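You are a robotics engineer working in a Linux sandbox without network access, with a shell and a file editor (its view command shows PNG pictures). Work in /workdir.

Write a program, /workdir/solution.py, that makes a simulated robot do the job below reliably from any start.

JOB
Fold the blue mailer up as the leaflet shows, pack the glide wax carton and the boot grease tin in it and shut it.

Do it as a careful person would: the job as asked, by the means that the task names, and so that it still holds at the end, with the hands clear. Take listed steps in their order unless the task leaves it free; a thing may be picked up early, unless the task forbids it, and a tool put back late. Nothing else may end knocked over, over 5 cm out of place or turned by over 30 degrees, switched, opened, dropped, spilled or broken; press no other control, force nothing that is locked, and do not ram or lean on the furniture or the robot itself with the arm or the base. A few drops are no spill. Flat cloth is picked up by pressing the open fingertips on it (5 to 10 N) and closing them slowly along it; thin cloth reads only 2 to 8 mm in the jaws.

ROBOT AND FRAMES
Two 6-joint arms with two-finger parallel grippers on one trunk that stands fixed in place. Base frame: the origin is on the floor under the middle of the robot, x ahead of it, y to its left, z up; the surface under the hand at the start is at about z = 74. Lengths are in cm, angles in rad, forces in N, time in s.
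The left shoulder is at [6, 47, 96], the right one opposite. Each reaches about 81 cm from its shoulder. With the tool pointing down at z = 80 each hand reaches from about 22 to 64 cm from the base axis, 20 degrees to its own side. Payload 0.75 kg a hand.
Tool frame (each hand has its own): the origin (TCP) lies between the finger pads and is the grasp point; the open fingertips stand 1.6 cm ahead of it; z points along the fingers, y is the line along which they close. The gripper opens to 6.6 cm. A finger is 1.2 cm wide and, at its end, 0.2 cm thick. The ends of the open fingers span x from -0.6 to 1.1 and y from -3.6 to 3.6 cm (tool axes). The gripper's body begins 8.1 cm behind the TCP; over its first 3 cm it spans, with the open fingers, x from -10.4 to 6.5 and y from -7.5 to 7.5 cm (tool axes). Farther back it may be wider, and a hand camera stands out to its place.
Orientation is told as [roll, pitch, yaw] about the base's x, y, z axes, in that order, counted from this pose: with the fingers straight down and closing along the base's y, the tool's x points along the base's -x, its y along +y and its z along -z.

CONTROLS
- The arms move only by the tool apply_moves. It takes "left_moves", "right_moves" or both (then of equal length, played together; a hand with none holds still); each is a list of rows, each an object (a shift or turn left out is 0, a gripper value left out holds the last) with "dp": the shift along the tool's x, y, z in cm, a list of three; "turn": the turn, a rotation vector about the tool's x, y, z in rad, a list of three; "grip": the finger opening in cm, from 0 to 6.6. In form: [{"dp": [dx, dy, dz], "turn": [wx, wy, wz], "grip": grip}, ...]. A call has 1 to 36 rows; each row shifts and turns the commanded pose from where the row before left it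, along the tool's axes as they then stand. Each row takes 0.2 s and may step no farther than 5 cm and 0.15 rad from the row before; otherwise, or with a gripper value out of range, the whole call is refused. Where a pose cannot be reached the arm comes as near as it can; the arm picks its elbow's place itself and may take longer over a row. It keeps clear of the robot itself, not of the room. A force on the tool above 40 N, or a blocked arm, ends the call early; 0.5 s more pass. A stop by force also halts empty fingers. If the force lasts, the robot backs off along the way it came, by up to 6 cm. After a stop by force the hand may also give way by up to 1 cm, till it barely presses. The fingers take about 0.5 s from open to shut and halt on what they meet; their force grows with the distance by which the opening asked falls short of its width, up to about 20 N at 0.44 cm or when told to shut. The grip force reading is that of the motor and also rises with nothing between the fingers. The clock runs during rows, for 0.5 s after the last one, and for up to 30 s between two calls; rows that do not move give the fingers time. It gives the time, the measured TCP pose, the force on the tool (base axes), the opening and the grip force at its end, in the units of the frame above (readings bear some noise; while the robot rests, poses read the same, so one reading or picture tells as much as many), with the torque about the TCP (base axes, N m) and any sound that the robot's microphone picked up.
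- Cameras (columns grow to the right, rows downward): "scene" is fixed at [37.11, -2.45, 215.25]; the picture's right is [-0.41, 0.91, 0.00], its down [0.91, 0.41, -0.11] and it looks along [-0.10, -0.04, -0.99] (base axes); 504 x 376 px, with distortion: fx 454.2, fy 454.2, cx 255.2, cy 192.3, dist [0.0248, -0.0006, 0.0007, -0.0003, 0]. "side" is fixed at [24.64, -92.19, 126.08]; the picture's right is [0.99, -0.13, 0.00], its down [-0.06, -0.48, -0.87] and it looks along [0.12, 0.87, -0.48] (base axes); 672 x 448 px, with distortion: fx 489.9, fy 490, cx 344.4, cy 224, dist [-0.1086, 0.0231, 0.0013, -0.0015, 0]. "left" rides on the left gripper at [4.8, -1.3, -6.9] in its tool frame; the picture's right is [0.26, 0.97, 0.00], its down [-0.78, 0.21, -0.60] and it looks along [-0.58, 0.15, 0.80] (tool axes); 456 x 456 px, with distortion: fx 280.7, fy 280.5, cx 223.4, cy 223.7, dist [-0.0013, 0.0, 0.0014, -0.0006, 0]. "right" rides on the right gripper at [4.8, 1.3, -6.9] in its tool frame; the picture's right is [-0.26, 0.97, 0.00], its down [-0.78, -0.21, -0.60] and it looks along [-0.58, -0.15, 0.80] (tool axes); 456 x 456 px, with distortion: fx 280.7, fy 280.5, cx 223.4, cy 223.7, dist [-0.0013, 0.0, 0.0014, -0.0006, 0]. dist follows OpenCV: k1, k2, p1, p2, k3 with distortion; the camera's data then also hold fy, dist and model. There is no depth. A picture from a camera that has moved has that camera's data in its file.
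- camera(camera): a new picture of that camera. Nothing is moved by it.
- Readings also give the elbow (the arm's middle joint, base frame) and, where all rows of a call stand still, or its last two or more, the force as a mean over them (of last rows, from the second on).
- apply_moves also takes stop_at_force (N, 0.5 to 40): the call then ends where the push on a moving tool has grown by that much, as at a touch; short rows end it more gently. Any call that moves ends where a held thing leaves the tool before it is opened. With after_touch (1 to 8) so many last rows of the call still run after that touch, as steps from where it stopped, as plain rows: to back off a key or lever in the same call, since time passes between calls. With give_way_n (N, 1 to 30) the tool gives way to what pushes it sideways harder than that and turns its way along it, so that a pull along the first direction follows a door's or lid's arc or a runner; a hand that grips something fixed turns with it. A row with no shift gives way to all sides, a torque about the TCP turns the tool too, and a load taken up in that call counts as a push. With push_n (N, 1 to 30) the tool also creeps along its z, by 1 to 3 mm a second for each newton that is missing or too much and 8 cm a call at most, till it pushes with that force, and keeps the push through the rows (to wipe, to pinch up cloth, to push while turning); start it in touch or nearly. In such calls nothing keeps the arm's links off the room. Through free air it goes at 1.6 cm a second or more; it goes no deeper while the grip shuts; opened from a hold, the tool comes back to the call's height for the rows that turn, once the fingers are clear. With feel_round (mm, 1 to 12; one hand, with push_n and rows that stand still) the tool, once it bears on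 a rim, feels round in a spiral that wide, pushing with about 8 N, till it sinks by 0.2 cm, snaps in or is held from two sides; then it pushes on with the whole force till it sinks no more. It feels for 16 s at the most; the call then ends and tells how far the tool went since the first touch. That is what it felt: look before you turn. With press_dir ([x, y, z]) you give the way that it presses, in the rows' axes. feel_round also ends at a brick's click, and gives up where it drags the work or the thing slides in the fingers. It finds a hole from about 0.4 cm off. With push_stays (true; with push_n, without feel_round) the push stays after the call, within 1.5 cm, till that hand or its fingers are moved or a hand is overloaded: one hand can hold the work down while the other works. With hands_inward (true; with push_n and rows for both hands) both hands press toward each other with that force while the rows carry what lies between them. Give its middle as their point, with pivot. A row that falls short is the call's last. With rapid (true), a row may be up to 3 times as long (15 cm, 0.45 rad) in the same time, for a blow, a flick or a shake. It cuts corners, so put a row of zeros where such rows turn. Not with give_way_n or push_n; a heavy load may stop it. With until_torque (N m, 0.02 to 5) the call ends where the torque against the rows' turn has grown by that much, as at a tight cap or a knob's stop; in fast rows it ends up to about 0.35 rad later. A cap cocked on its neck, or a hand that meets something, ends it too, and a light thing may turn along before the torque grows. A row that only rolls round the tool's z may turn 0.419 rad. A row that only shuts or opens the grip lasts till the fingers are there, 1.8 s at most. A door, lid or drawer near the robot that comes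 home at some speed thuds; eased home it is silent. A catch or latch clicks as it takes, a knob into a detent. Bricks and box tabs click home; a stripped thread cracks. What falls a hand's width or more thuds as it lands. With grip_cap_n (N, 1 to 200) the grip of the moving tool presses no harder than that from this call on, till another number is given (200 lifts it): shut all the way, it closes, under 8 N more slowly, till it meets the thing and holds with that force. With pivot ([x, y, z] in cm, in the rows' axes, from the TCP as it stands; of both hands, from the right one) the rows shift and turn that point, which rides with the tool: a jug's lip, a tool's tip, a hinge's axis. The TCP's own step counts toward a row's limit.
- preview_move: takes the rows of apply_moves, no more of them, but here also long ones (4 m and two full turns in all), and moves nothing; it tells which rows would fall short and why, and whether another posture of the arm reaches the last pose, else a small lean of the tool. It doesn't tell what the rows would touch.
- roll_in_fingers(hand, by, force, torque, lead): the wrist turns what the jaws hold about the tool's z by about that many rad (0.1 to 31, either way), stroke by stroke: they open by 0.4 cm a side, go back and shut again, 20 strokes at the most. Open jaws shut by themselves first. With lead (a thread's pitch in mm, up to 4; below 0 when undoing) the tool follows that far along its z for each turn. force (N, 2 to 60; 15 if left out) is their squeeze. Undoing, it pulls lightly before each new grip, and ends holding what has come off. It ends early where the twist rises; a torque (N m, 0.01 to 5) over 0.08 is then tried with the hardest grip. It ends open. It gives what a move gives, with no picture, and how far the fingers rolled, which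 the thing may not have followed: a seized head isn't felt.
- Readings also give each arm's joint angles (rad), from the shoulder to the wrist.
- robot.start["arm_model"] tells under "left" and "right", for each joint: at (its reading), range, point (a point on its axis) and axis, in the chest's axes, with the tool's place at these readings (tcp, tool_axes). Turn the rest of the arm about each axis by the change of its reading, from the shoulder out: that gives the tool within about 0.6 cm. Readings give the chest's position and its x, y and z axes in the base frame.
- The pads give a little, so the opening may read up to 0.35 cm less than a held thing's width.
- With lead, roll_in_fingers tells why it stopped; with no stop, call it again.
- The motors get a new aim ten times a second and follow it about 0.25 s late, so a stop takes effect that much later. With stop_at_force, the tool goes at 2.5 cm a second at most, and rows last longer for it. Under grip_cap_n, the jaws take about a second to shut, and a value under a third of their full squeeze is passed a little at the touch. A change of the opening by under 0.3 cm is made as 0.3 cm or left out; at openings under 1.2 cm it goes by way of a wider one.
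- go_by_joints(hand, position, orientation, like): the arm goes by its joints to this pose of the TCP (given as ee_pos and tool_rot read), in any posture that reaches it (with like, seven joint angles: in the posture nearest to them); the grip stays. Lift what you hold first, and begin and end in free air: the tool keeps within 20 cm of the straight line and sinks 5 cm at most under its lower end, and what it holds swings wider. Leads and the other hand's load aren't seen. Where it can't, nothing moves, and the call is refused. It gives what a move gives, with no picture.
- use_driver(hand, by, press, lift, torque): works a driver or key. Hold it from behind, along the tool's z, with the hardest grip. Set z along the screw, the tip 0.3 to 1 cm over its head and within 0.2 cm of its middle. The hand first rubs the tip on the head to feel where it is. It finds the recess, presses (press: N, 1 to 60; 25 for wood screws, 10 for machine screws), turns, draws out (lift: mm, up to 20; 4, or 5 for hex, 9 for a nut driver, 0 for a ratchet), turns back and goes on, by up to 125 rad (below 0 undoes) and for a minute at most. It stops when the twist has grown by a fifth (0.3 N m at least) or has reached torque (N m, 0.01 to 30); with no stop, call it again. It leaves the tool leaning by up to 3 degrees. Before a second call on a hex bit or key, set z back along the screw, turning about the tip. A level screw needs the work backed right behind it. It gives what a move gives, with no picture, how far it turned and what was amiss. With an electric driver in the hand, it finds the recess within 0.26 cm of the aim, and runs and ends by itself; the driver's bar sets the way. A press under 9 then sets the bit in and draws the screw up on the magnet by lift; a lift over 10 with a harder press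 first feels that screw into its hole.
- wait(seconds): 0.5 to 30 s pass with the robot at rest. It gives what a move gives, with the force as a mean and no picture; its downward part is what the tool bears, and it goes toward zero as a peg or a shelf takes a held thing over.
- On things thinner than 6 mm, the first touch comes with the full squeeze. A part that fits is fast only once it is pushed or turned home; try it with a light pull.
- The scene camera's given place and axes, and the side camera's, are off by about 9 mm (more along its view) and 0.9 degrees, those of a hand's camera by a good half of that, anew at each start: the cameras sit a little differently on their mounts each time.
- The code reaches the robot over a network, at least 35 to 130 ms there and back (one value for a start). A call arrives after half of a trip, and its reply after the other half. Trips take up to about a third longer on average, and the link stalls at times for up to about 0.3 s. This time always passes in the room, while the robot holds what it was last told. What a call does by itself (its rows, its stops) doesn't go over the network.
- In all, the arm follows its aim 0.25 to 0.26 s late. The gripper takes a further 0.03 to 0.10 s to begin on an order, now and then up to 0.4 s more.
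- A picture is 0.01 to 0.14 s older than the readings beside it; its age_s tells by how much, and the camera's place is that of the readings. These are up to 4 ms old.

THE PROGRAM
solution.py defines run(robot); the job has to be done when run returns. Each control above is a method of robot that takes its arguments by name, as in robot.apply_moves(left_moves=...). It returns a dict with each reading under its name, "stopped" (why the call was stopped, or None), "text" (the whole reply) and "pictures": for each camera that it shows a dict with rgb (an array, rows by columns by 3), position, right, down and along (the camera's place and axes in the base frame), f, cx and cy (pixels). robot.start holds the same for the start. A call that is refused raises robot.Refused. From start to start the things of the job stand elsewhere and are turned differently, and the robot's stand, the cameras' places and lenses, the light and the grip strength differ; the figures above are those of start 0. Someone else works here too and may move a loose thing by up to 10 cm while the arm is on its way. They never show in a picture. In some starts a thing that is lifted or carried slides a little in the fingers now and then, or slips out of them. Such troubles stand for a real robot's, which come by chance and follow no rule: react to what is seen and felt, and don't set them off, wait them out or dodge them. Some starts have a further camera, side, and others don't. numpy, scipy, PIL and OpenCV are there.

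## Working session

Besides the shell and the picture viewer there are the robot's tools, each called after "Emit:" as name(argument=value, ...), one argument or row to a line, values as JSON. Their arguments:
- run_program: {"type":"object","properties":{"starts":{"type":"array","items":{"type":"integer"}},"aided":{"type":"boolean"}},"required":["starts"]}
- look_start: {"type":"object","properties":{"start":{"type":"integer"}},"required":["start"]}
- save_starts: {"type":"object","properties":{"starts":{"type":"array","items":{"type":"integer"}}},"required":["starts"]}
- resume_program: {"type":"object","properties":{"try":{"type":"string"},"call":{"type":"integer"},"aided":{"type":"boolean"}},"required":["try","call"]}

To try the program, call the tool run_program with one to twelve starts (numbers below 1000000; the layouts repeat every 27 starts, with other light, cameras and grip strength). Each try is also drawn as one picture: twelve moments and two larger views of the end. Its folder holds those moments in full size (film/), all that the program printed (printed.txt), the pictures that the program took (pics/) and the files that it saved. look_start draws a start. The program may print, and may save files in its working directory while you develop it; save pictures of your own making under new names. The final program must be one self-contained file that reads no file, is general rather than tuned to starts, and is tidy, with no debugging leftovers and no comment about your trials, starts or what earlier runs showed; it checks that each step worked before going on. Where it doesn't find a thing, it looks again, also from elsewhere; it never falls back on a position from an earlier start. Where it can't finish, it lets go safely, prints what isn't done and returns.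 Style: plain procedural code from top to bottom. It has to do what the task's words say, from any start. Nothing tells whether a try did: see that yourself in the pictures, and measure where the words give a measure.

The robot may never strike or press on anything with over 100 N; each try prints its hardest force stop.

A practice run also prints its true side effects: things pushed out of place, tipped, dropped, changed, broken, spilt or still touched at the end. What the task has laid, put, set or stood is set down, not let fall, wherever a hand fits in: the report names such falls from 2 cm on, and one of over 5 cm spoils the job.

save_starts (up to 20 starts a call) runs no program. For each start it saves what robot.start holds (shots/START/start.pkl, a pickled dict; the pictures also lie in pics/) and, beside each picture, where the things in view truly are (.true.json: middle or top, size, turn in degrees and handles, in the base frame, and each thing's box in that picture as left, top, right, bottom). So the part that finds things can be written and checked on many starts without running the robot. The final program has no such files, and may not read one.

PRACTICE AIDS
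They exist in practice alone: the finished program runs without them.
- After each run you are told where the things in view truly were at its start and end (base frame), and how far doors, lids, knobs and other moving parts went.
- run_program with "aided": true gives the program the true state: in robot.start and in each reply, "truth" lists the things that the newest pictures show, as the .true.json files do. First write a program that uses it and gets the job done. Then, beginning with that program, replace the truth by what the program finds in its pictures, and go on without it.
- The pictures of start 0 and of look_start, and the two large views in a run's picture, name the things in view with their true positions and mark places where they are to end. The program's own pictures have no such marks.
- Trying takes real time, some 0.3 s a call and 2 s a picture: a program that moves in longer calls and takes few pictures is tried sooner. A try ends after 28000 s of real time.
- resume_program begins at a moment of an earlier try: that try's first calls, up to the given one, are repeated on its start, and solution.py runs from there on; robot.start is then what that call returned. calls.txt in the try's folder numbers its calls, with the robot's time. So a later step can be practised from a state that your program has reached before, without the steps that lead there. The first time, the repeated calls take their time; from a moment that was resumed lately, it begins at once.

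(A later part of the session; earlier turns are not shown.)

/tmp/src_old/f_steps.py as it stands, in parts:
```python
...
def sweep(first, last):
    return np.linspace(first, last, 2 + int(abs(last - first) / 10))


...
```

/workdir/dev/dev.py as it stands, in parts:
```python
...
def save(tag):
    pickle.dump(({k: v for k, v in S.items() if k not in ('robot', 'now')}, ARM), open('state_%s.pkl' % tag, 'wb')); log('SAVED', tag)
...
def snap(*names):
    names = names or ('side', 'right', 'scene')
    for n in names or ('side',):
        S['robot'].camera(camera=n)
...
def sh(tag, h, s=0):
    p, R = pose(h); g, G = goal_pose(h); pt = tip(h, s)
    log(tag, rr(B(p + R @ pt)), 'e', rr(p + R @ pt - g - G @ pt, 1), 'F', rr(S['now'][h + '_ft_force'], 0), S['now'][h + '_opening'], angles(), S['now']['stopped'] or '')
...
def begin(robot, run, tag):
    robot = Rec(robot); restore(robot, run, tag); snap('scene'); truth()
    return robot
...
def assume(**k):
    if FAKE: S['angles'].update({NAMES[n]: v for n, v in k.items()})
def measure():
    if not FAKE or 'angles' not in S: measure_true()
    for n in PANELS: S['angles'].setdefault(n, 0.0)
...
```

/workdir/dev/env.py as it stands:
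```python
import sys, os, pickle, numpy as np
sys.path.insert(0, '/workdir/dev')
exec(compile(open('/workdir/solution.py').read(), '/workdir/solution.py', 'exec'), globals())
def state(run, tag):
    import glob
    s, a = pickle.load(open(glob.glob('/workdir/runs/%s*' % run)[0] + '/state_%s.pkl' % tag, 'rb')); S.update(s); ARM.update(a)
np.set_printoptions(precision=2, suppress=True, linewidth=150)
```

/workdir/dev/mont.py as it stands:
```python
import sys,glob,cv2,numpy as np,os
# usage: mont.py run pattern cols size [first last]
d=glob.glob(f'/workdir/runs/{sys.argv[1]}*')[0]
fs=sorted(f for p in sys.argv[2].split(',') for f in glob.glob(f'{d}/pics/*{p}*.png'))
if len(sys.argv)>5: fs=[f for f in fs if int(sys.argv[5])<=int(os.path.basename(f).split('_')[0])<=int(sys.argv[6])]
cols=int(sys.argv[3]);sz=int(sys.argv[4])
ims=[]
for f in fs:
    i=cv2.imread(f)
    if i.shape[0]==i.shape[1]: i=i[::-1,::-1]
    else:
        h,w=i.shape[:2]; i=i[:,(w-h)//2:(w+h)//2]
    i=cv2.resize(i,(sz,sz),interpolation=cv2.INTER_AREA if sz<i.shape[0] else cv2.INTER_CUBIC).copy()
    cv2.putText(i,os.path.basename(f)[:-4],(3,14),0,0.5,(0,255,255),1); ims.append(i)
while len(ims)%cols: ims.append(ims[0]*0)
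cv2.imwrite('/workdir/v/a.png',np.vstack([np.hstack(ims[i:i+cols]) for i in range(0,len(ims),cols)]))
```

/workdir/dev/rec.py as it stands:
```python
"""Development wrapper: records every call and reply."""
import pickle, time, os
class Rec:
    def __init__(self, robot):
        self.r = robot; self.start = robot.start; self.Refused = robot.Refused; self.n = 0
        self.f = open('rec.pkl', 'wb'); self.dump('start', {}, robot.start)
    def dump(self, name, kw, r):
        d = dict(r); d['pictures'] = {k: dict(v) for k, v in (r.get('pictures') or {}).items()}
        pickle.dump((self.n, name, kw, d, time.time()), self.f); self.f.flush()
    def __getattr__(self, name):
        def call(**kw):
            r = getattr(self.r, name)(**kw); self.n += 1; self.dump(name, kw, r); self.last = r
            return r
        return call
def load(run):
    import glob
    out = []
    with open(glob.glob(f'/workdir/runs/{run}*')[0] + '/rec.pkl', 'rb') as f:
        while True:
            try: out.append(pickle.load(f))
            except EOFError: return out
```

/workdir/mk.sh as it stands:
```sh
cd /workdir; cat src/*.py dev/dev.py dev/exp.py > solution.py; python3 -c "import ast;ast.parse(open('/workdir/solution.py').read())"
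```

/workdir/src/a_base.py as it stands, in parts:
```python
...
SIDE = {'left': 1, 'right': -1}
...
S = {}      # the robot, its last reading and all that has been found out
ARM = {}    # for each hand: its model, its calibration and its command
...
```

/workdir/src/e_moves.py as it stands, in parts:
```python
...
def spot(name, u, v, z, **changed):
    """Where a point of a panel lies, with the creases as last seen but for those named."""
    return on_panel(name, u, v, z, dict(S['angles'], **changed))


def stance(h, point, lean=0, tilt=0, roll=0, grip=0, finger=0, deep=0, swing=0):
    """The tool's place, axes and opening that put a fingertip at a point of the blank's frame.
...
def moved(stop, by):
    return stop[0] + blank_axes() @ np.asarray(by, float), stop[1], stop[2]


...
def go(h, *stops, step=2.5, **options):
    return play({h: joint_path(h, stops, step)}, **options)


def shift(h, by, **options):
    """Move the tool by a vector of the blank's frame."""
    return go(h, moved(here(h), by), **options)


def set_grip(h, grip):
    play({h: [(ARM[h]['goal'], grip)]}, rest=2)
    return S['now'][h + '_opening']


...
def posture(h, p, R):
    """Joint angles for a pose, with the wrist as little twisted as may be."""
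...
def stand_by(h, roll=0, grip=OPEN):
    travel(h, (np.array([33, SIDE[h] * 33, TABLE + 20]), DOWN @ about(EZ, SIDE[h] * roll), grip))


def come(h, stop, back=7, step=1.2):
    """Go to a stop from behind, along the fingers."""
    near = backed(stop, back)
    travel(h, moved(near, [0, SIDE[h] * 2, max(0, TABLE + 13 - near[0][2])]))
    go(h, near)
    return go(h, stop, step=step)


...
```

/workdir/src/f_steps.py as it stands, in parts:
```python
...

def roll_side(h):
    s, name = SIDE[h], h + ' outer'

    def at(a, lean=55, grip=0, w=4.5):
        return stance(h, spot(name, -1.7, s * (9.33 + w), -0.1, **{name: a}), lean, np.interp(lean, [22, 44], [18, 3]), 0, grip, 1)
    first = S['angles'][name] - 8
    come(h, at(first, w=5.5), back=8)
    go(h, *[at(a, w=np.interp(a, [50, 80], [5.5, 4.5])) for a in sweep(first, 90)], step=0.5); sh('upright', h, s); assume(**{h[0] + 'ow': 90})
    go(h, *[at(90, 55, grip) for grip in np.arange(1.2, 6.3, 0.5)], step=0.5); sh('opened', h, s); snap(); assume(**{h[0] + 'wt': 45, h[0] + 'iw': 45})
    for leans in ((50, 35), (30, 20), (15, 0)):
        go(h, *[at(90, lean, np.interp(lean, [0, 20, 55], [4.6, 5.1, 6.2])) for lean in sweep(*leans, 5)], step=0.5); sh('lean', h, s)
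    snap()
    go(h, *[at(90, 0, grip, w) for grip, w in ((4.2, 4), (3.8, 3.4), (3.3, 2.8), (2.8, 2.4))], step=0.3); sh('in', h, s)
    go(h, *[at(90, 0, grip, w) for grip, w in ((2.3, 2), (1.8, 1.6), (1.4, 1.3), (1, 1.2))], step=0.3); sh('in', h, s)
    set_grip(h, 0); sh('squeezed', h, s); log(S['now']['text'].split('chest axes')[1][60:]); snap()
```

View /workdir/v/a.png

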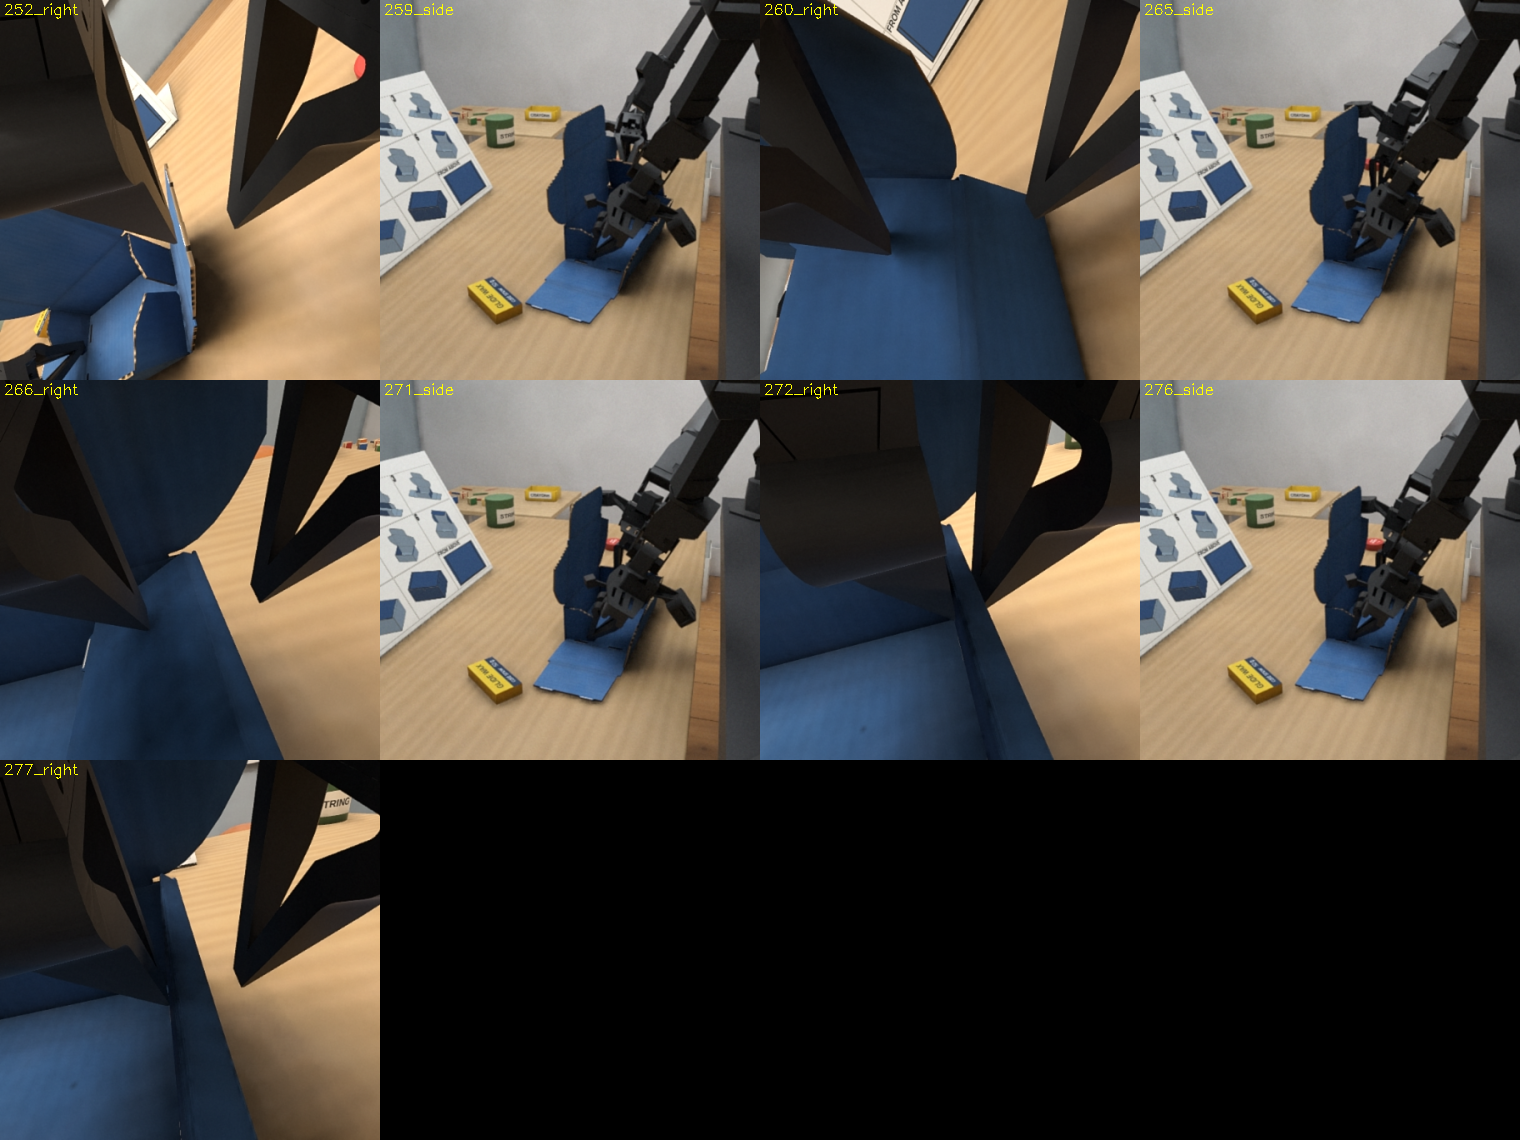

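```bash
cd /workdir && python3 - <<'E'
s=open('src/f_steps.py').read()
i=s.index('def roll_side(h):')
s=s[:i]+'''def roll_side(h, u=-0.8, tilt=9):
    s, name = SIDE[h], h + ' outer'

    def on_edge(a, off=0.0):
        point = spot(h + ' inner', u, s * 22.45, -off, **{name: a, h + ' top': 0, h + ' inner': 0})
        return (*stance(h, point, 25, tilt, 180, 5.4 + 2 * 1.0, 1, 2.2)[:2], 5.4)

    def on_face(a):
        a = np.radians(a)
        return stance(h, [u, s * (9.33 - 4.6 * np.sin(a) + 0.35 * np.cos(a)), 6.45 + 4.6 * np.cos(a) + 0.3 * np.sin(a)], 25, tilt, 180, 5.4, 1)

    def astride(lean, grip, z):
        return stance(h, [u, s * 9.5, z], lean, tilt, 180, grip, -1)
    first = S['angles'][name] - 12
    stand_by(h, 180)
    come(h, moved(on_edge(first), [0, s * 1.0, 0]), back=6)
    go(h, *[on_edge(a) for a in sweep(first, 85)], step=0.6); sh('upright', h, s); assume(**{h[0] + 'ow': 90})
    go(h, *[on_face(a) for a in sweep(10, 50)], step=0.5); sh('face', h, s); assume(**{h[0] + 'wt': 50})
    go(h, *[on_face(a) for a in sweep(60, 88)], step=0.5); sh('face', h, s); snap(); assume(**{h[0] + 'wt': 88})
    go(h, *[astride(*a) for a in ((22, 4.9, 4.5), (19, 4.4, 4.5), (16, 3.9, 4.5), (12, 3.4, 4.5))], step=0.4); sh('close', h, -s); snap(); assume(**{h[0] + 'iw': 45})
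    go(h, *[astride(*a) for a in ((6, 3.0, 4.2), (0, 2.6, 3.9), (0, 2.2, 3.5), (0, 1.8, 3.2))], step=0.3); sh('in', h, -s)
    go(h, *[astride(*a) for a in ((0, 1.4, 2.9), (0, 1.0, 2.6))], step=0.3); sh('in', h, -s)
    set_grip(h, 0); sh('squeezed', h, -s); snap()
    shift(h, [0, 0, -1.2], step=0.3); sh('down', h, -s)
'''
open('src/f_steps.py','w').write(s)
E
cat > dev/exp.py <<'E'
def run(robot):
    begin(robot, '037', 'side')
    h, o = 'right', 'left'
    measure(); S['angles']['right outer'] = 44
    roll_side(h); save('rolled')
    set_grip(h, 3); measure(); sh('open', h); snap()
E
./mk.sh; python3 dev/fake.py 037 92
```

```text
Traceback (most recent call last):
  File "/workdir/dev/fake.py", line 35, in <module>
    try: G['run'](Fake(r))
         ~~~~~~~~^^^^^^^^^
  File "/workdir/solution.py", line 941, in run
    roll_side(h); save('rolled')
    ~~~~~~~~~^^^
  File "/workdir/solution.py", line 804, in roll_side
    go(h, *[on_edge(a) for a in sweep(first, 85)], step=0.6); sh('upright', h, s); assume(**{h[0] + 'ow': 90})
    ~~^^^^^^^^^^^^^^^^^^^^^^^^^^^^^^^^^^^^^^^^^^^^^^^^^^^^^^
  File "/workdir/solution.py", line 491, in go
    return play({h: joint_path(h, stops, step)}, **options)
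                    ~~~~~~~~~~^^^^^^^^^^^^^^^^
  File "/workdir/solution.py", line 148, in joint_path
    raise Trouble('the %s hand cannot reach %s' % (h, np.round(p1, 1)) + str(np.round(q, 2)))
Trouble: the right hand cannot reach [ 36.9 -18.4  83.2][0.57 0.31 2.11 0.8  0.45 2.99]
```

```bash
cd /workdir && cat > /tmp/t.py <<'E'
exec(open('/workdir/dev/env.py').read()); state('037','side')
print(ARM['right']['point'], ARM['right']['range'].T)
h='right'; s=-1
for pl in ([36.9,1.5,0.05],[33,0,0],[33,5,0],[33,-5,0]):
  S['place']=np.array(pl); print(pl)
  for d,z,lean,tilt in ((22,8,25,9),(15,10,25,9),(9,11,25,9),(7,6,25,9),(7,5,12,9),(8,4,0,9),(22,8,25,0),(9,11,25,0),(7,6,25,0),(8,4,0,0),(22,8,15,5),(9,11,15,5)):
    p,R,_=stance(h,[-.8,s*d,z],lean,tilt,0)
    q=posture(h,p,R); print(d,z,lean,tilt,q)
E
python3 /tmp/t.py
```

```text
[[  6.   -47.    91.19]
 [  6.   -47.    96.  ]
 [ 18.06 -35.12 121.47]
 [ 32.2  -21.18 119.11]
 [ 39.28 -14.21 117.93]
 [ 39.14 -14.31 107.46]] [[-3.05 -1.82  0.03 -3.05 -1.83 -3.05]
 [ 3.05  1.22  3.11  3.05  2.2   3.05]]
[36.9, 1.5, 0.05]
22 8 25 9 [ 0.51  0.26  2.14  0.79  0.49 -0.1 ]
15 10 25 9 [0.68 0.31 1.97 0.6  0.52 0.24]
9 11 25 9 [0.79 0.39 1.79 0.47 0.57 0.48]
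7 6 25 9 [0.83 0.53 1.76 0.52 0.46 0.44]
7 5 12 9 [0.9  0.6  1.6  0.11 0.67 0.87]
8 4 0 9 [ 0.95  0.68  1.46 -0.08  0.9   1.04]
22 8 25 0 [ 0.47  0.32  2.02  0.72  0.69 -0.  ]
9 11 25 0 [0.75 0.45 1.69 0.56 0.76 0.44]
7 6 25 0 [0.78 0.58 1.65 0.61 0.66 0.41]
8 4 0 0 [0.9  0.74 1.33 0.08 1.05 0.9 ]
22 8 15 5 [0.58 0.3  2.01 0.38 0.63 0.35]
9 11 15 5 [0.83 0.46 1.62 0.25 0.81 0.73]
[33, 0, 0]
22 8 25 9 [ 0.57  0.14  2.34  0.87  0.38 -0.11]
15 10 25 9 [0.75 0.19 2.16 0.61 0.42 0.33]
9 11 25 9 [0.86 0.28 1.97 0.44 0.47 0.6 ]
7 6 25 9 [0.9  0.43 1.94 0.51 0.35 0.55]
7 5 12 9 [0.97 0.5  1.77 0.06 0.59 1.02]
8 4 0 9 [ 1.01  0.59  1.64 -0.1   0.83  1.18]
22 8 25 0 [ 0.51  0.19  2.24  0.8   0.58 -0.01]
9 11 25 0 [0.8  0.33 1.89 0.58 0.64 0.5 ]
7 6 25 0 [0.84 0.47 1.85 0.65 0.54 0.44]
8 4 0 0 [0.95 0.63 1.54 0.08 0.95 1.  ]
22 8 15 5 [0.64 0.17 2.21 0.38 0.53 0.44]
9 11 15 5 [0.9  0.35 1.81 0.22 0.72 0.85]
[33, 5, 0]
22 8 25 9 [0.7  0.21 2.22 0.75 0.36 0.13]
15 10 25 9 [0.85 0.28 2.01 0.48 0.43 0.54]
9 11 25 9 [0.94 0.38 1.8  0.34 0.51 0.76]
7 6 25 9 [0.97 0.53 1.76 0.37 0.41 0.75]
7 5 12 9 [1.03 0.61 1.57 0.04 0.69 1.09]
8 4 0 9 [ 1.06  0.71  1.4  -0.09  0.95  1.21]
22 8 25 0 [0.64 0.26 2.13 0.75 0.56 0.16]
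9 11 25 0 [0.88 0.43 1.72 0.51 0.68 0.64]
7 6 25 0 [0.91 0.57 1.67 0.55 0.58 0.61]
8 4 0 0 [1.   0.76 1.3  0.08 1.07 1.06]
22 8 15 5 [0.76 0.25 2.08 0.32 0.56 0.61]
9 11 15 5 [0.96 0.46 1.62 0.19 0.79 0.94]
[33, -5, 0]
22 8 25 9 [ 0.41  0.08  2.43  0.94  0.44 -0.32]
15 10 25 9 [0.63 0.11 2.28 0.72 0.43 0.1 ]
9 11 25 9 [0.77 0.19 2.12 0.55 0.45 0.41]
7 6 25 9 [0.81 0.34 2.1  0.69 0.31 0.29]
7 5 12 9 [0.9  0.41 1.95 0.09 0.5  0.92]
8 4 0 9 [ 0.95  0.49  1.83 -0.11  0.73  1.14]
22 8 25 0 [ 0.36  0.14  2.32  0.81  0.62 -0.17]
9 11 25 0 [0.71 0.24 2.03 0.64 0.63 0.35]
7 6 25 0 [0.75 0.39 2.01 0.74 0.51 0.26]
8 4 0 0 [0.88 0.53 1.74 0.08 0.86 0.94]
22 8 15 5 [0.5  0.1  2.32 0.45 0.53 0.25]
9 11 15 5 [0.81 0.24 1.97 0.26 0.67 0.73]
```

```bash
cd /workdir && sed -i "s/return (\*stance(h, point, 25, tilt, 180, 5.4 + 2 \* 1.0, 1, 2.2)\[:2\], 5.4)/return (*stance(h, point, np.interp(a, [45, 85], [14, 25]), tilt, 180, 5.4 + 2 * 1.0, 1, 2.2)[:2], 5.4)/" src/f_steps.py && ./mk.sh; python3 dev/fake.py 037 92
```

```text
22 SAVED rolled

dry run ok
```

Emit:
resume_program(
  try="037_start13",
  call=212,
  aided=true,
)

```text
start 13: the program ran to its end; ended at 420 s after 28 calls; force stops 0; side effects: coach mailer left back ear is still touched; coach mailer right inner is still touched; picture: runs/039_start13/film.png
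truly, at the start (base frame, cm): blue mailer middle [36.8, 0.3, 74.1], turned -91.0 degrees; glide wax carton middle [48.6, 25.7, 74.9], turned -35.0 degrees; blue mailer inside top [37.2, 0.2, 74.3], turned -91.0 degrees; boot grease tin middle [44.0, -35.3, 74.9], turned -97.0 degrees; blue mailer right wall top middle [36.5, -15.7, 74.1], turned to 0.0 degrees (shut 90.0, open 0.0); blue mailer right outer wall middle [36.6, -12.2, 74.1], turned to -0.0 degrees (shut 90.0, open 0.0); blue mailer right inner wall middle [36.5, -19.2, 74.1], turned to 0.0 degrees (shut 90.0, open 0.0); blue mailer right back ear middle [45.3, -11.4, 74.1], turned to 0.0 degrees (shut 90.0, open 0.0); blue mailer right front ear middle [27.9, -11.1, 74.1], turned to -0.0 degrees (shut 90.0, open 0.0); blue mailer left outer wall middle [37.0, 12.7, 74.1], turned to -0.0 degrees (shut 90.0, open 0.0); blue mailer left front ear middle [28.3, 11.9, 74.1], turned to -0.0 degrees (shut 90.0, open 0.0); blue mailer right lid wing middle [54.1, -10.6, 74.1], turned to 0.0 degrees (shut 90.0, open 0.0); blue mailer left wall top middle [37.1, 16.2, 74.1], turned to 0.0 degrees (shut 90.0, open 0.0); blue mailer back wall middle [45.6, 0.1, 74.1], turned to -0.0 degrees (shut 90.0, open 0.0); blue mailer left inner wall middle [37.2, 19.7, 74.1], turned to 0.0 degrees (shut 90.0, open 0.0); blue mailer front wall middle [28.0, 0.4, 74.1], turned to 0.0 degrees (shut 90.0, open 0.0)
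truly, at the end (base frame, cm): blue mailer middle [37.0, 1.9, 74.2], turned -88.0 degrees; glide wax carton middle [48.6, 25.7, 74.9], turned -35.0 degrees; blue mailer inside top [37.4, 1.9, 74.3], turned -88.0 degrees; boot grease tin middle [44.0, -35.3, 74.9], turned -97.0 degrees; blue mailer right outer wall middle [37.4, -7.5, 77.3], turned to 89.9 degrees (shut 90.0, open 0.0); blue mailer right inner wall middle [37.3, -6.2, 77.9], turned to 116.2 degrees (shut 90.0, open 0.0); blue mailer right front ear middle [33.7, -7.3, 77.6], turned to 89.5 degrees (shut 90.0, open 0.0); blue mailer left back ear middle [39.8, 11.0, 77.2], turned to 89.8 degrees (shut 90.0, open 0.0); blue mailer right wall top middle [37.4, -7.2, 80.7], turned to 49.4 degrees (shut 90.0, open 0.0); blue mailer left outer wall middle [36.5, 14.4, 74.2], turned to 0.5 degrees (shut 90.0, open 0.0); blue mailer left front ear middle [30.3, 13.1, 77.1], turned to -1.2 degrees (shut 90.0, open 0.0); blue mailer left wall top middle [36.3, 17.8, 74.2], turned to 1.2 degrees (shut 90.0, open 0.0); blue mailer front wall middle [30.8, 1.6, 77.2], turned to 80.1 degrees (shut 90.0, open 0.0); blue mailer back wall middle [42.7, 2.1, 77.3], turned to 89.2 degrees (shut 90.0, open 0.0); blue mailer left inner wall middle [36.2, 21.3, 74.3], turned to 0.4 degrees (shut 90.0, open 0.0); blue mailer right lid wing middle [43.3, -8.4, 86.0], turned to 0.0 degrees (shut 90.0, open 0.0)
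truly, parts that move: blue mailer right wall top turns from 90 (shut) to 0 (open) degrees: 0 at the start, 0 to 64.4 on the way, 49.4 at the end; blue mailer right outer wall turns from 90 (shut) to 0 (open) degrees: -0 at the start, -0 to 90.4 on the way, 89.9 at the end; blue mailer right inner wall turns from 90 (shut) to 0 (open) degrees: 0 at the start, 0 to 123 on the way, 116.2 at the end; blue mailer right back ear turns from 90 (shut) to 0 (open) degrees: 0 at the start, 0 to 90.1 on the way, 89.5 at the end; blue mailer right front ear turns from 90 (shut) to 0 (open) degrees: -0 at the start, -0 to 97.3 on the way, 89.5 at the end; blue mailer left outer wall turns from 90 (shut) to 0 (open) degrees: -0 at the start, -0 to 0.8 on the way, 0.5 at the end; blue mailer left front ear turns from 90 (shut) to 0 (open) degrees: -0 at the start, -1.2 to -0 on the way, -1.2 at the end; blue mailer right lid wing turns from 90 (shut) to 0 (open) degrees: 0 at the start, 0 to 0 on the way, 0 at the end
```

```bash
cd /workdir && cat runs/039*/log.txt; python3 dev/mont.py 039 side,right 4 330
```

```text
7 upright [-0.11,-10.56,10.9] e [0.3,0.1,0.1] F [-6,-5,4] 5.4 M[36.8,1.5],3,t1 B=89 F=78? lbe=89 lfe=-1 llw=1? lwt=1 rbe=89 rfe=87 riw=3 row=82 rwt=4 
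8 face [-0.22,-6.4,9.73] e [0.6,-0.3,0.1] F [-6,-8,4] 5.38 M[36.7,1.6],2 B=89 F=78? lbe=90 lfe=-1 llw=1? lwt=1 rbe=90 rfe=92 riw=13 row=90 rwt=34 
9 face [-0.21,-4.87,7.15] e [0.6,-0.1,0.2] F [-5,-7,6] 5.4 M[36.7,1.6],2 B=89 F=78? lbe=90 lfe=-1 llw=1? lwt=1 rbe=90 rfe=97 riw=24 row=90 rwt=64 
13   STOP stopped in row 8 (right hand): the held thing left the tool; the commanded pose is now the measured one []
13 close [-0.2,-9.31,5.09] e [0,0,-0] F [2,4,1] 3.27 M[36.7,1.6],2 B=89 F=78? lbe=90 lfe=-1 llw=1? lwt=1 rbe=90 rfe=96 riw=53 row=90 rwt=64 stopped in row 8 (right hand): the held thing left the tool; the commanded pose is now the measured one
17   STOP stopped in row 10 (right hand): the held thing left the tool; the commanded pose is now the measured one []
17 in [0.18,-9.13,5.2] e [-0,-0,0] F [2,3,2] 2.05 M[36.9,1.8],2 B=89 F=78? lbe=90 lfe=-1 llw=1? lwt=1 rbe=90 rfe=94 riw=88 row=90 rwt=56 stopped in row 10 (right hand): the held thing left the tool; the commanded pose is now the measured one
18 in [0.4,-9,5.19] e [1.2,0.7,2.6] F [0,0,24] 1.32 M[37,1.9],3 B=89 F=78? lbe=90 lfe=-1 llw=1? lwt=1 rbe=90 rfe=92 riw=111 row=90 rwt=50 
19 squeezed [0.32,-9,5.12] e [1.1,0.6,2.5] F [-4,-8,22] 1.1 M[37,1.9],3 B=89 F=78? lbe=90 lfe=-1 llw=1? lwt=1 rbe=90 rfe=90 riw=117 row=90 rwt=51 
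23 down [0.56,-8.65,4.96] e [1.3,0.9,3.6] F [-6,-8,35] 0.85 M[37.2,2.2],2 B=89 F=78? lbe=91 lfe=-1 llw=1? lwt=1 rbe=90 rfe=90 riw=123 row=90 rwt=53 
23 SAVED rolled
25 open [-0.5,-9,2.21] e [0.3,0.4,0.8] F [0,1,4] 3.05 M[37,1.9],2 B=89 F=80 lbe=90 lfe=-1 llw=1? lwt=1 rbe=90 rfe=90 riw=116 row=90 rwt=49 
```

View /workdir/v/a.png

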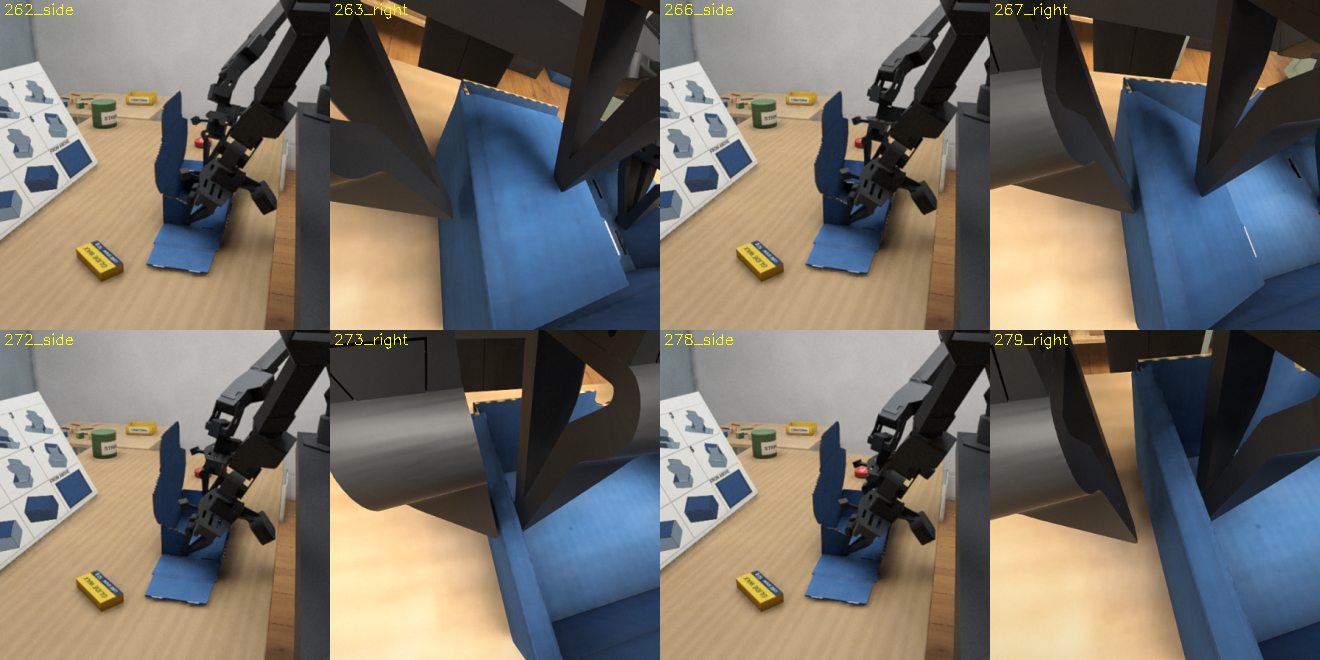

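```bash
cd /workdir && python3 - <<'E'
import cv2,numpy as np
a=[cv2.imread('runs/039_start13/pics/%s_right.png'%n)[::-1,::-1] for n in (263,267,279)]
g=lambda i:(255*(i/255.)**0.7).astype(np.uint8)
o=np.hstack([cv2.resize(g(a[0][200:456,220:456]),None,fx=2.5,fy=2.5,interpolation=cv2.INTER_CUBIC),cv2.resize(g(a[1][170:426,220:456]),None,fx=2.5,fy=2.5,interpolation=cv2.INTER_CUBIC),cv2.resize(g(a[2][0:256,120:300]),None,fx=2.5,fy=2.5,interpolation=cv2.INTER_CUBIC)])
cv2.imwrite('v/a.png',o)
E
```

```text
(no output)
```

View /workdir/v/a.png

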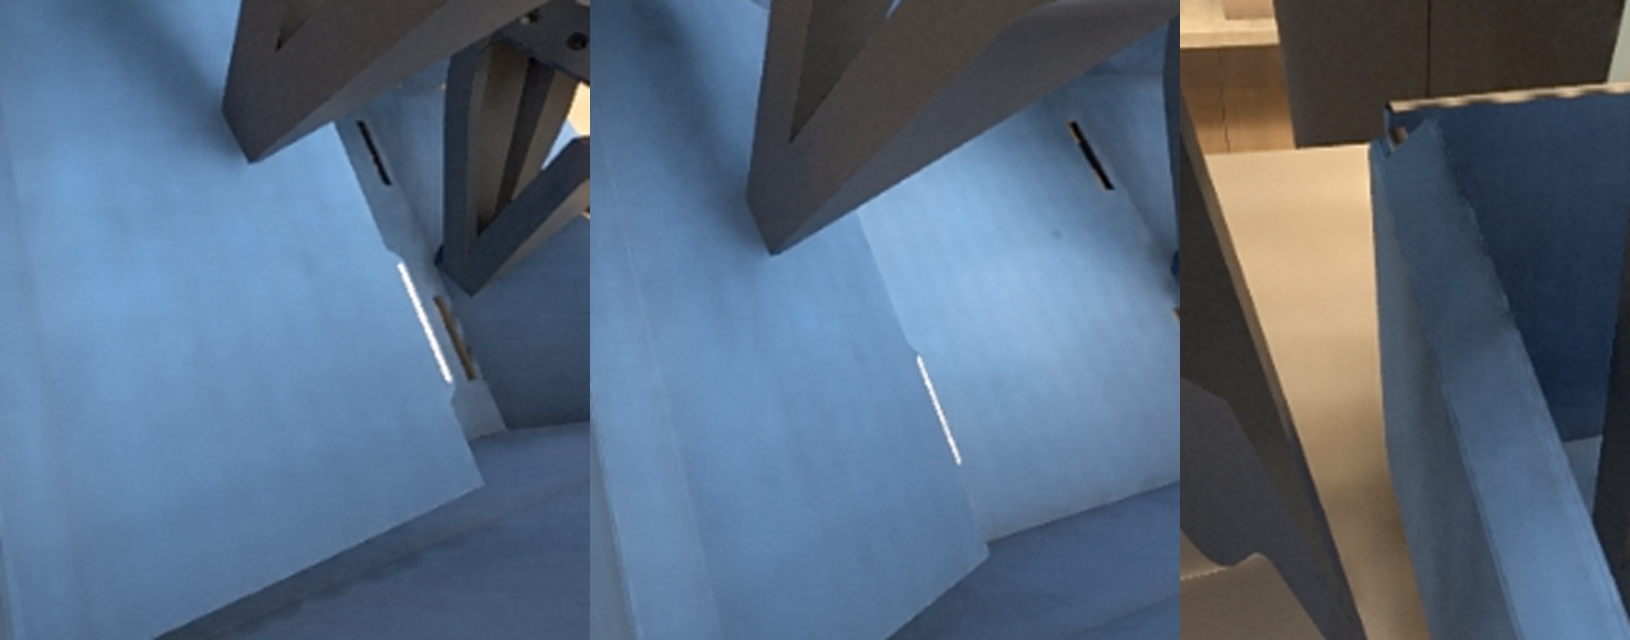

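View /workdir/v/blank_avg.png

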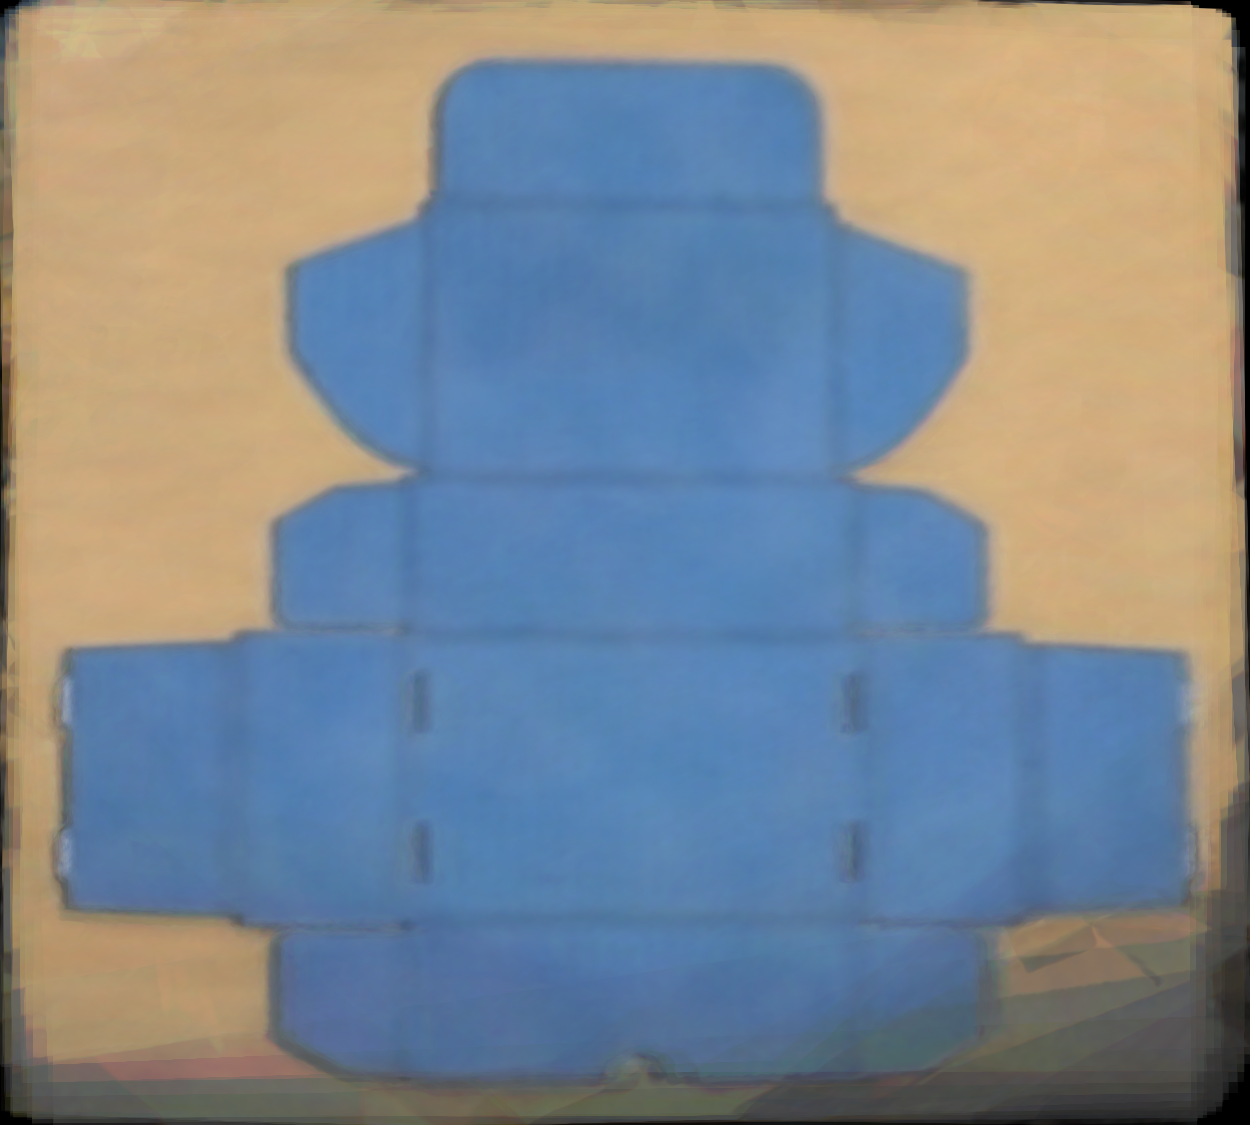

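```bash
cd /workdir && python3 - <<'E'
import sys,glob,os; sys.path.insert(0,'dev')
from rec import load
for d in sorted(glob.glob('runs/0*')):
    r=os.path.basename(d)[:3]
    if not os.path.exists(d+'/rec.pkl'): continue
    H={}
    for n,name,kw,rep,t in load(r):
        for x in rep.get('truth') or []:
            if 'now' in x: H.setdefault(x['name'][12:],[]).append((rep.get('t',0),x['now']))
    for k,v in H.items():
        a=[x[1] for x in v]; i=max(range(len(a)),key=a.__getitem__)
        if a[i]>110:
            out=[];last=None
            for t,x in v[i:]:
                if last is None or abs(x-last)>0.6: out.append('%.0fs:%.1f'%(t-v[i][0],x)); last=x
            print(r,k,' '.join(out[:9]))
E
```

```text
018 right back ear 0s:172.0 6s:93.6 15s:172.0 32s:103.6
019 right back ear 0s:155.4 5s:93.2
028 right back ear 0s:114.0 1s:109.8 2s:107.8 4s:107.0 5s:96.8 6s:62.7 12s:27.6
029 right back ear 0s:144.4 3s:86.1 6s:79.9
031 right back ear 0s:160.4 4s:88.2 4s:86.3 6s:80.0 26s:90.0 46s:89.0 70s:89.9 71s:89.1 77s:88.0
031 left back ear 0s:163.3 3s:85.2 4s:84.6 6s:81.4
032 right back ear 0s:147.7 4s:84.6 6s:82.3 24s:89.5 27s:90.2 29s:84.7 37s:89.6 77s:84.7
034 front wall 0s:122.2 4s:67.8 8s:63.6 30s:86.0 32s:93.5 35s:102.5 42s:96.5 46s:68.8
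035 front wall 0s:143.4 5s:80.5 9s:91.6 17s:92.3 52s:91.5 106s:92.7 108s:91.2 138s:84.1
035 left back ear 0s:155.0 6s:86.7 9s:85.2 24s:89.7 36s:87.5 43s:90.8 48s:89.4 54s:90.2 56s:87.5
036 left front ear 0s:134.1 5s:74.8 30s:89.1 37s:79.2 39s:78.6 44s:77.6 48s:74.9 63s:77.3 65s:76.1
036 left back ear 0s:152.4 4s:84.2 4s:83.4 6s:81.2 46s:87.7 53s:85.7
037 left back ear 0s:150.7 4s:84.7 4s:83.9 6s:82.1 22s:90.6 30s:89.9 33s:90.7 34s:84.7 40s:89.8
037 right front ear 0s:135.1 2s:75.3 136s:88.3 143s:75.3
038 right inner wall 0s:122.5 2s:121.1
039 right inner wall 0s:123.0 1s:116.2
```

```bash
cd /workdir && python3 - <<'E'
import sys,glob,os; sys.path.insert(0,'dev')
from rec import load
for r,key,h in (('018','right back ear','right'),('019','right back ear','right'),('031','right back ear','right'),('031','left back ear','left'),('035','front wall','left')):
    v=[]
    for n,name,kw,rep,t in load(r):
        for x in rep.get('truth') or []:
            if x['name'].endswith(key) and 't' in rep: v.append((n,rep['t'],x['now'],rep[h+'_ee_pos'],x['pivot']))
    i=max(range(len(v)),key=lambda k:v[k][2]); i=next(k for k in range(len(v)) if v[k][2]>110)
    print(r,key)
    for n,t,a,p,c in v[i-1:i+(14 if r=='018' else 7)]: print('  ',n,round(t,1),a,[round(p[k]-c[k],1) for k in range(3)])
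E
```

```text
018 right back ear
   24 232.3 53.8 [0.9, -6.7, 5.7]
   25 236.7 120.7 [1.0, -0.6, 5.0]
   26 241.5 62.1 [0.5, -9.1, 7.3]
   27 244.1 62.1 [0.5, -9.1, 7.3]
   28 245.1 62.1 [0.7, -6.1, 6.1]
   29 250.2 153.0 [0.9, 0.8, 3.8]
   30 255.8 79.3 [0.6, -9.1, 7.3]
   31 258.4 79.3 [0.6, -9.1, 7.4]
   32 259.4 79.3 [0.7, -4.6, 7.2]
   33 265.0 172.0 [1.1, 1.6, 2.7]
   34 271.4 93.6 [0.4, -9.2, 7.2]
   35 274.0 93.6 [0.3, -9.3, 7.3]
   36 275.2 93.6 [0.6, -3.0, 7.5]
   37 280.2 172.0 [1.0, 1.5, 2.7]
   38 290.8 172.0 [1.0, 1.5, 2.6]
019 right back ear
   3 201.5 45.0 [0.7, -7.4, 4.8]
   4 206.2 123.9 [1.1, -0.3, 5.1]
   5 211.1 62.9 [0.6, -9.1, 7.5]
   6 212.0 62.9 [0.9, -6.0, 6.4]
   7 216.0 122.6 [1.0, -0.4, 5.1]
   8 246.6 126.3 [1.0, -0.3, 5.0]
   9 251.4 74.8 [0.6, -9.0, 7.3]
   10 252.4 74.8 [0.7, -5.0, 7.0]
031 right back ear
   32 92.0 13.8 [1.8, -5.0, 3.1]
   33 99.4 158.3 [1.2, 3.4, 4.4]
   34 120.0 160.4 [1.3, 3.5, 4.3]
   35 123.5 88.2 [1.2, -2.7, 6.1]
   36 124.3 86.3 [1.2, -2.8, 6.0]
   37 126.0 80.0 [1.0, -6.8, 13.7]
   38 127.0 80.0 [0.9, -6.8, 13.7]
   39 128.4 80.0 [0.9, -6.8, 13.6]
031 left back ear
   86 221.7 2.1 [-0.3, 4.7, 1.5]
   87 229.1 161.4 [-0.5, -3.9, 3.0]
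   88 249.7 163.3 [-0.5, -4.1, 3.0]
   89 253.1 85.2 [-1.3, 1.7, 4.5]
   90 253.9 84.6 [-1.1, 1.7, 4.5]
   91 255.6 81.4 [-1.2, 6.0, 11.6]
   92 256.6 81.4 [-1.2, 6.1, 11.6]
   93 261.4 81.4 [-12.1, 24.3, 19.7]
035 front wall
   30 186.2 86.8 [-0.4, 4.7, 6.3]
   31 190.3 135.8 [4.1, 5.2, 4.0]
   32 191.8 141.3 [4.5, 5.2, 3.4]
   34 197.4 143.4 [4.6, 5.2, 3.2]
   35 202.8 80.5 [-1.2, 4.5, 6.3]
   36 205.1 81.1 [-1.1, 4.5, 6.2]
   37 206.6 91.6 [0.0, 4.7, 6.2]
   38 207.6 91.8 [0.0, 4.7, 6.1]
```

```bash
cd /workdir && python3 - <<'E'
import sys; sys.path.insert(0,'dev')
from rec import load
for r in ('038','039'):
  for n,name,kw,rep,t in load(r):
    if 't' in rep and n<19: print(r,n,name,len(kw.get('right_moves',[])),rep['t'],rep['left_ee_pos'],rep['left_ft_force'],rep['right_opening'],rep['right_gripper_force'],(rep.get('stopped') or '')[:30])
print(load('039')[13][3]['text'][:400])
E
```

```text
038 0 start 0 378.4 [36.96, 9.94, 76.49] [-0.5, 2.5, 6.2] 2.48 0.0 
038 3 wait 0 379.7 [36.96, 9.93, 76.49] [-0.8, 2.2, 5.2] 2.48 0.1 
038 4 apply_moves 5 381.3 [36.96, 9.93, 76.49] [-0.2, 2.3, 6.4] 0.0 26.0 
038 5 apply_moves 4 382.8 [36.96, 9.92, 76.49] [-1.0, 2.6, 5.7] 0.0 25.8 
038 6 apply_moves 7 384.9 [36.93, 9.89, 76.48] [0.0, -0.3, 2.3] 0.0 0.0 stopped in row 7 (right hand):
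038 7 apply_moves 28 387.2 [36.93, 9.9, 76.48] [-0.3, -1.0, 2.2] 0.0 0.1 stopped in row 8 (right hand):
038 8 apply_moves 27 393.4 [37.33, 10.3, 76.52] [0.5, 1.7, 1.9] 6.2 0.0 
038 12 apply_moves 10 396.3 [37.31, 10.29, 76.52] [-0.4, 2.7, 1.0] 5.6 0.2 
038 13 apply_moves 8 398.5 [37.29, 10.27, 76.52] [0.6, 0.3, 1.1] 5.03 0.8 
038 14 apply_moves 10 401.2 [37.52, 10.54, 76.5] [-0.8, 4.6, 3.0] 4.75 0.7 
038 18 apply_moves 10 404.1 [37.51, 10.56, 76.5] [-0.4, 2.5, 2.6] 2.95 3.5 
039 0 start 0 378.4 [36.96, 9.94, 76.49] [-0.5, 2.5, 6.2] 2.48 0.0 
039 2 wait 0 379.6 [36.96, 9.93, 76.49] [-1.4, 2.8, 6.4] 2.48 0.0 
039 3 apply_moves 36 387.7 [36.96, 9.91, 76.49] [-0.8, 0.7, 5.4] 6.6 0.1 
039 4 apply_moves 5 389.6 [36.96, 9.91, 76.49] [0.4, 1.5, 6.0] 5.4 0.1 
039 5 apply_moves 2 390.6 [36.96, 9.9, 76.48] [-1.7, 0.8, 5.7] 5.4 0.1 
039 6 apply_moves 6 392.5 [36.96, 9.9, 76.48] [-1.2, 0.5, 5.6] 5.4 0.1 
039 7 apply_moves 26 398.4 [36.97, 9.89, 76.48] [-0.3, 0.7, 6.2] 5.4 0.1 
039 8 apply_moves 14 401.9 [36.97, 9.9, 76.47] [-0.5, 0.2, 5.1] 5.38 0.0 
039 9 apply_moves 8 404.2 [36.97, 9.9, 76.47] [-0.7, 1.2, 6.3] 5.4 0.0 
039 13 apply_moves 8 407.1 [36.97, 9.9, 76.46] [0.2, -2.1, 1.5] 3.27 1.1 stopped in row 8 (right hand):
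039 17 apply_moves 12 410.6 [37.11, 10.07, 76.49] [1.1, -1.8, 2.3] 2.05 3.5 stopped in row 10 (right hand)
039 18 apply_moves 11 414.0 [37.2, 10.2, 76.48] [0.1, -1.0, -0.6] 1.32 19.5 
t: 407.1
left_ee_pos: [36.97, 9.9, 76.46]
left_tool_rot: [-0.018, 0.529, 3.102]
left_ft_force: [0.2, -2.1, 1.5]
left_moment: [0.01, 0.13, 0.09]
left_opening: 0.17
left_gripper_force: 32.7
left_joint angles: [1.058, 0.648, 0.0, 1.78, -0.862, 0.618, -1.424]
left_elbow: [17.2, 27.09, 116.39]
right_ee_pos: [36.75, -6.85, 81.11]
right_tool_rot: [-0.283, 0.119, 3.066]
right_ft_force: [1.9, 3.8, 1.2]
rig
```

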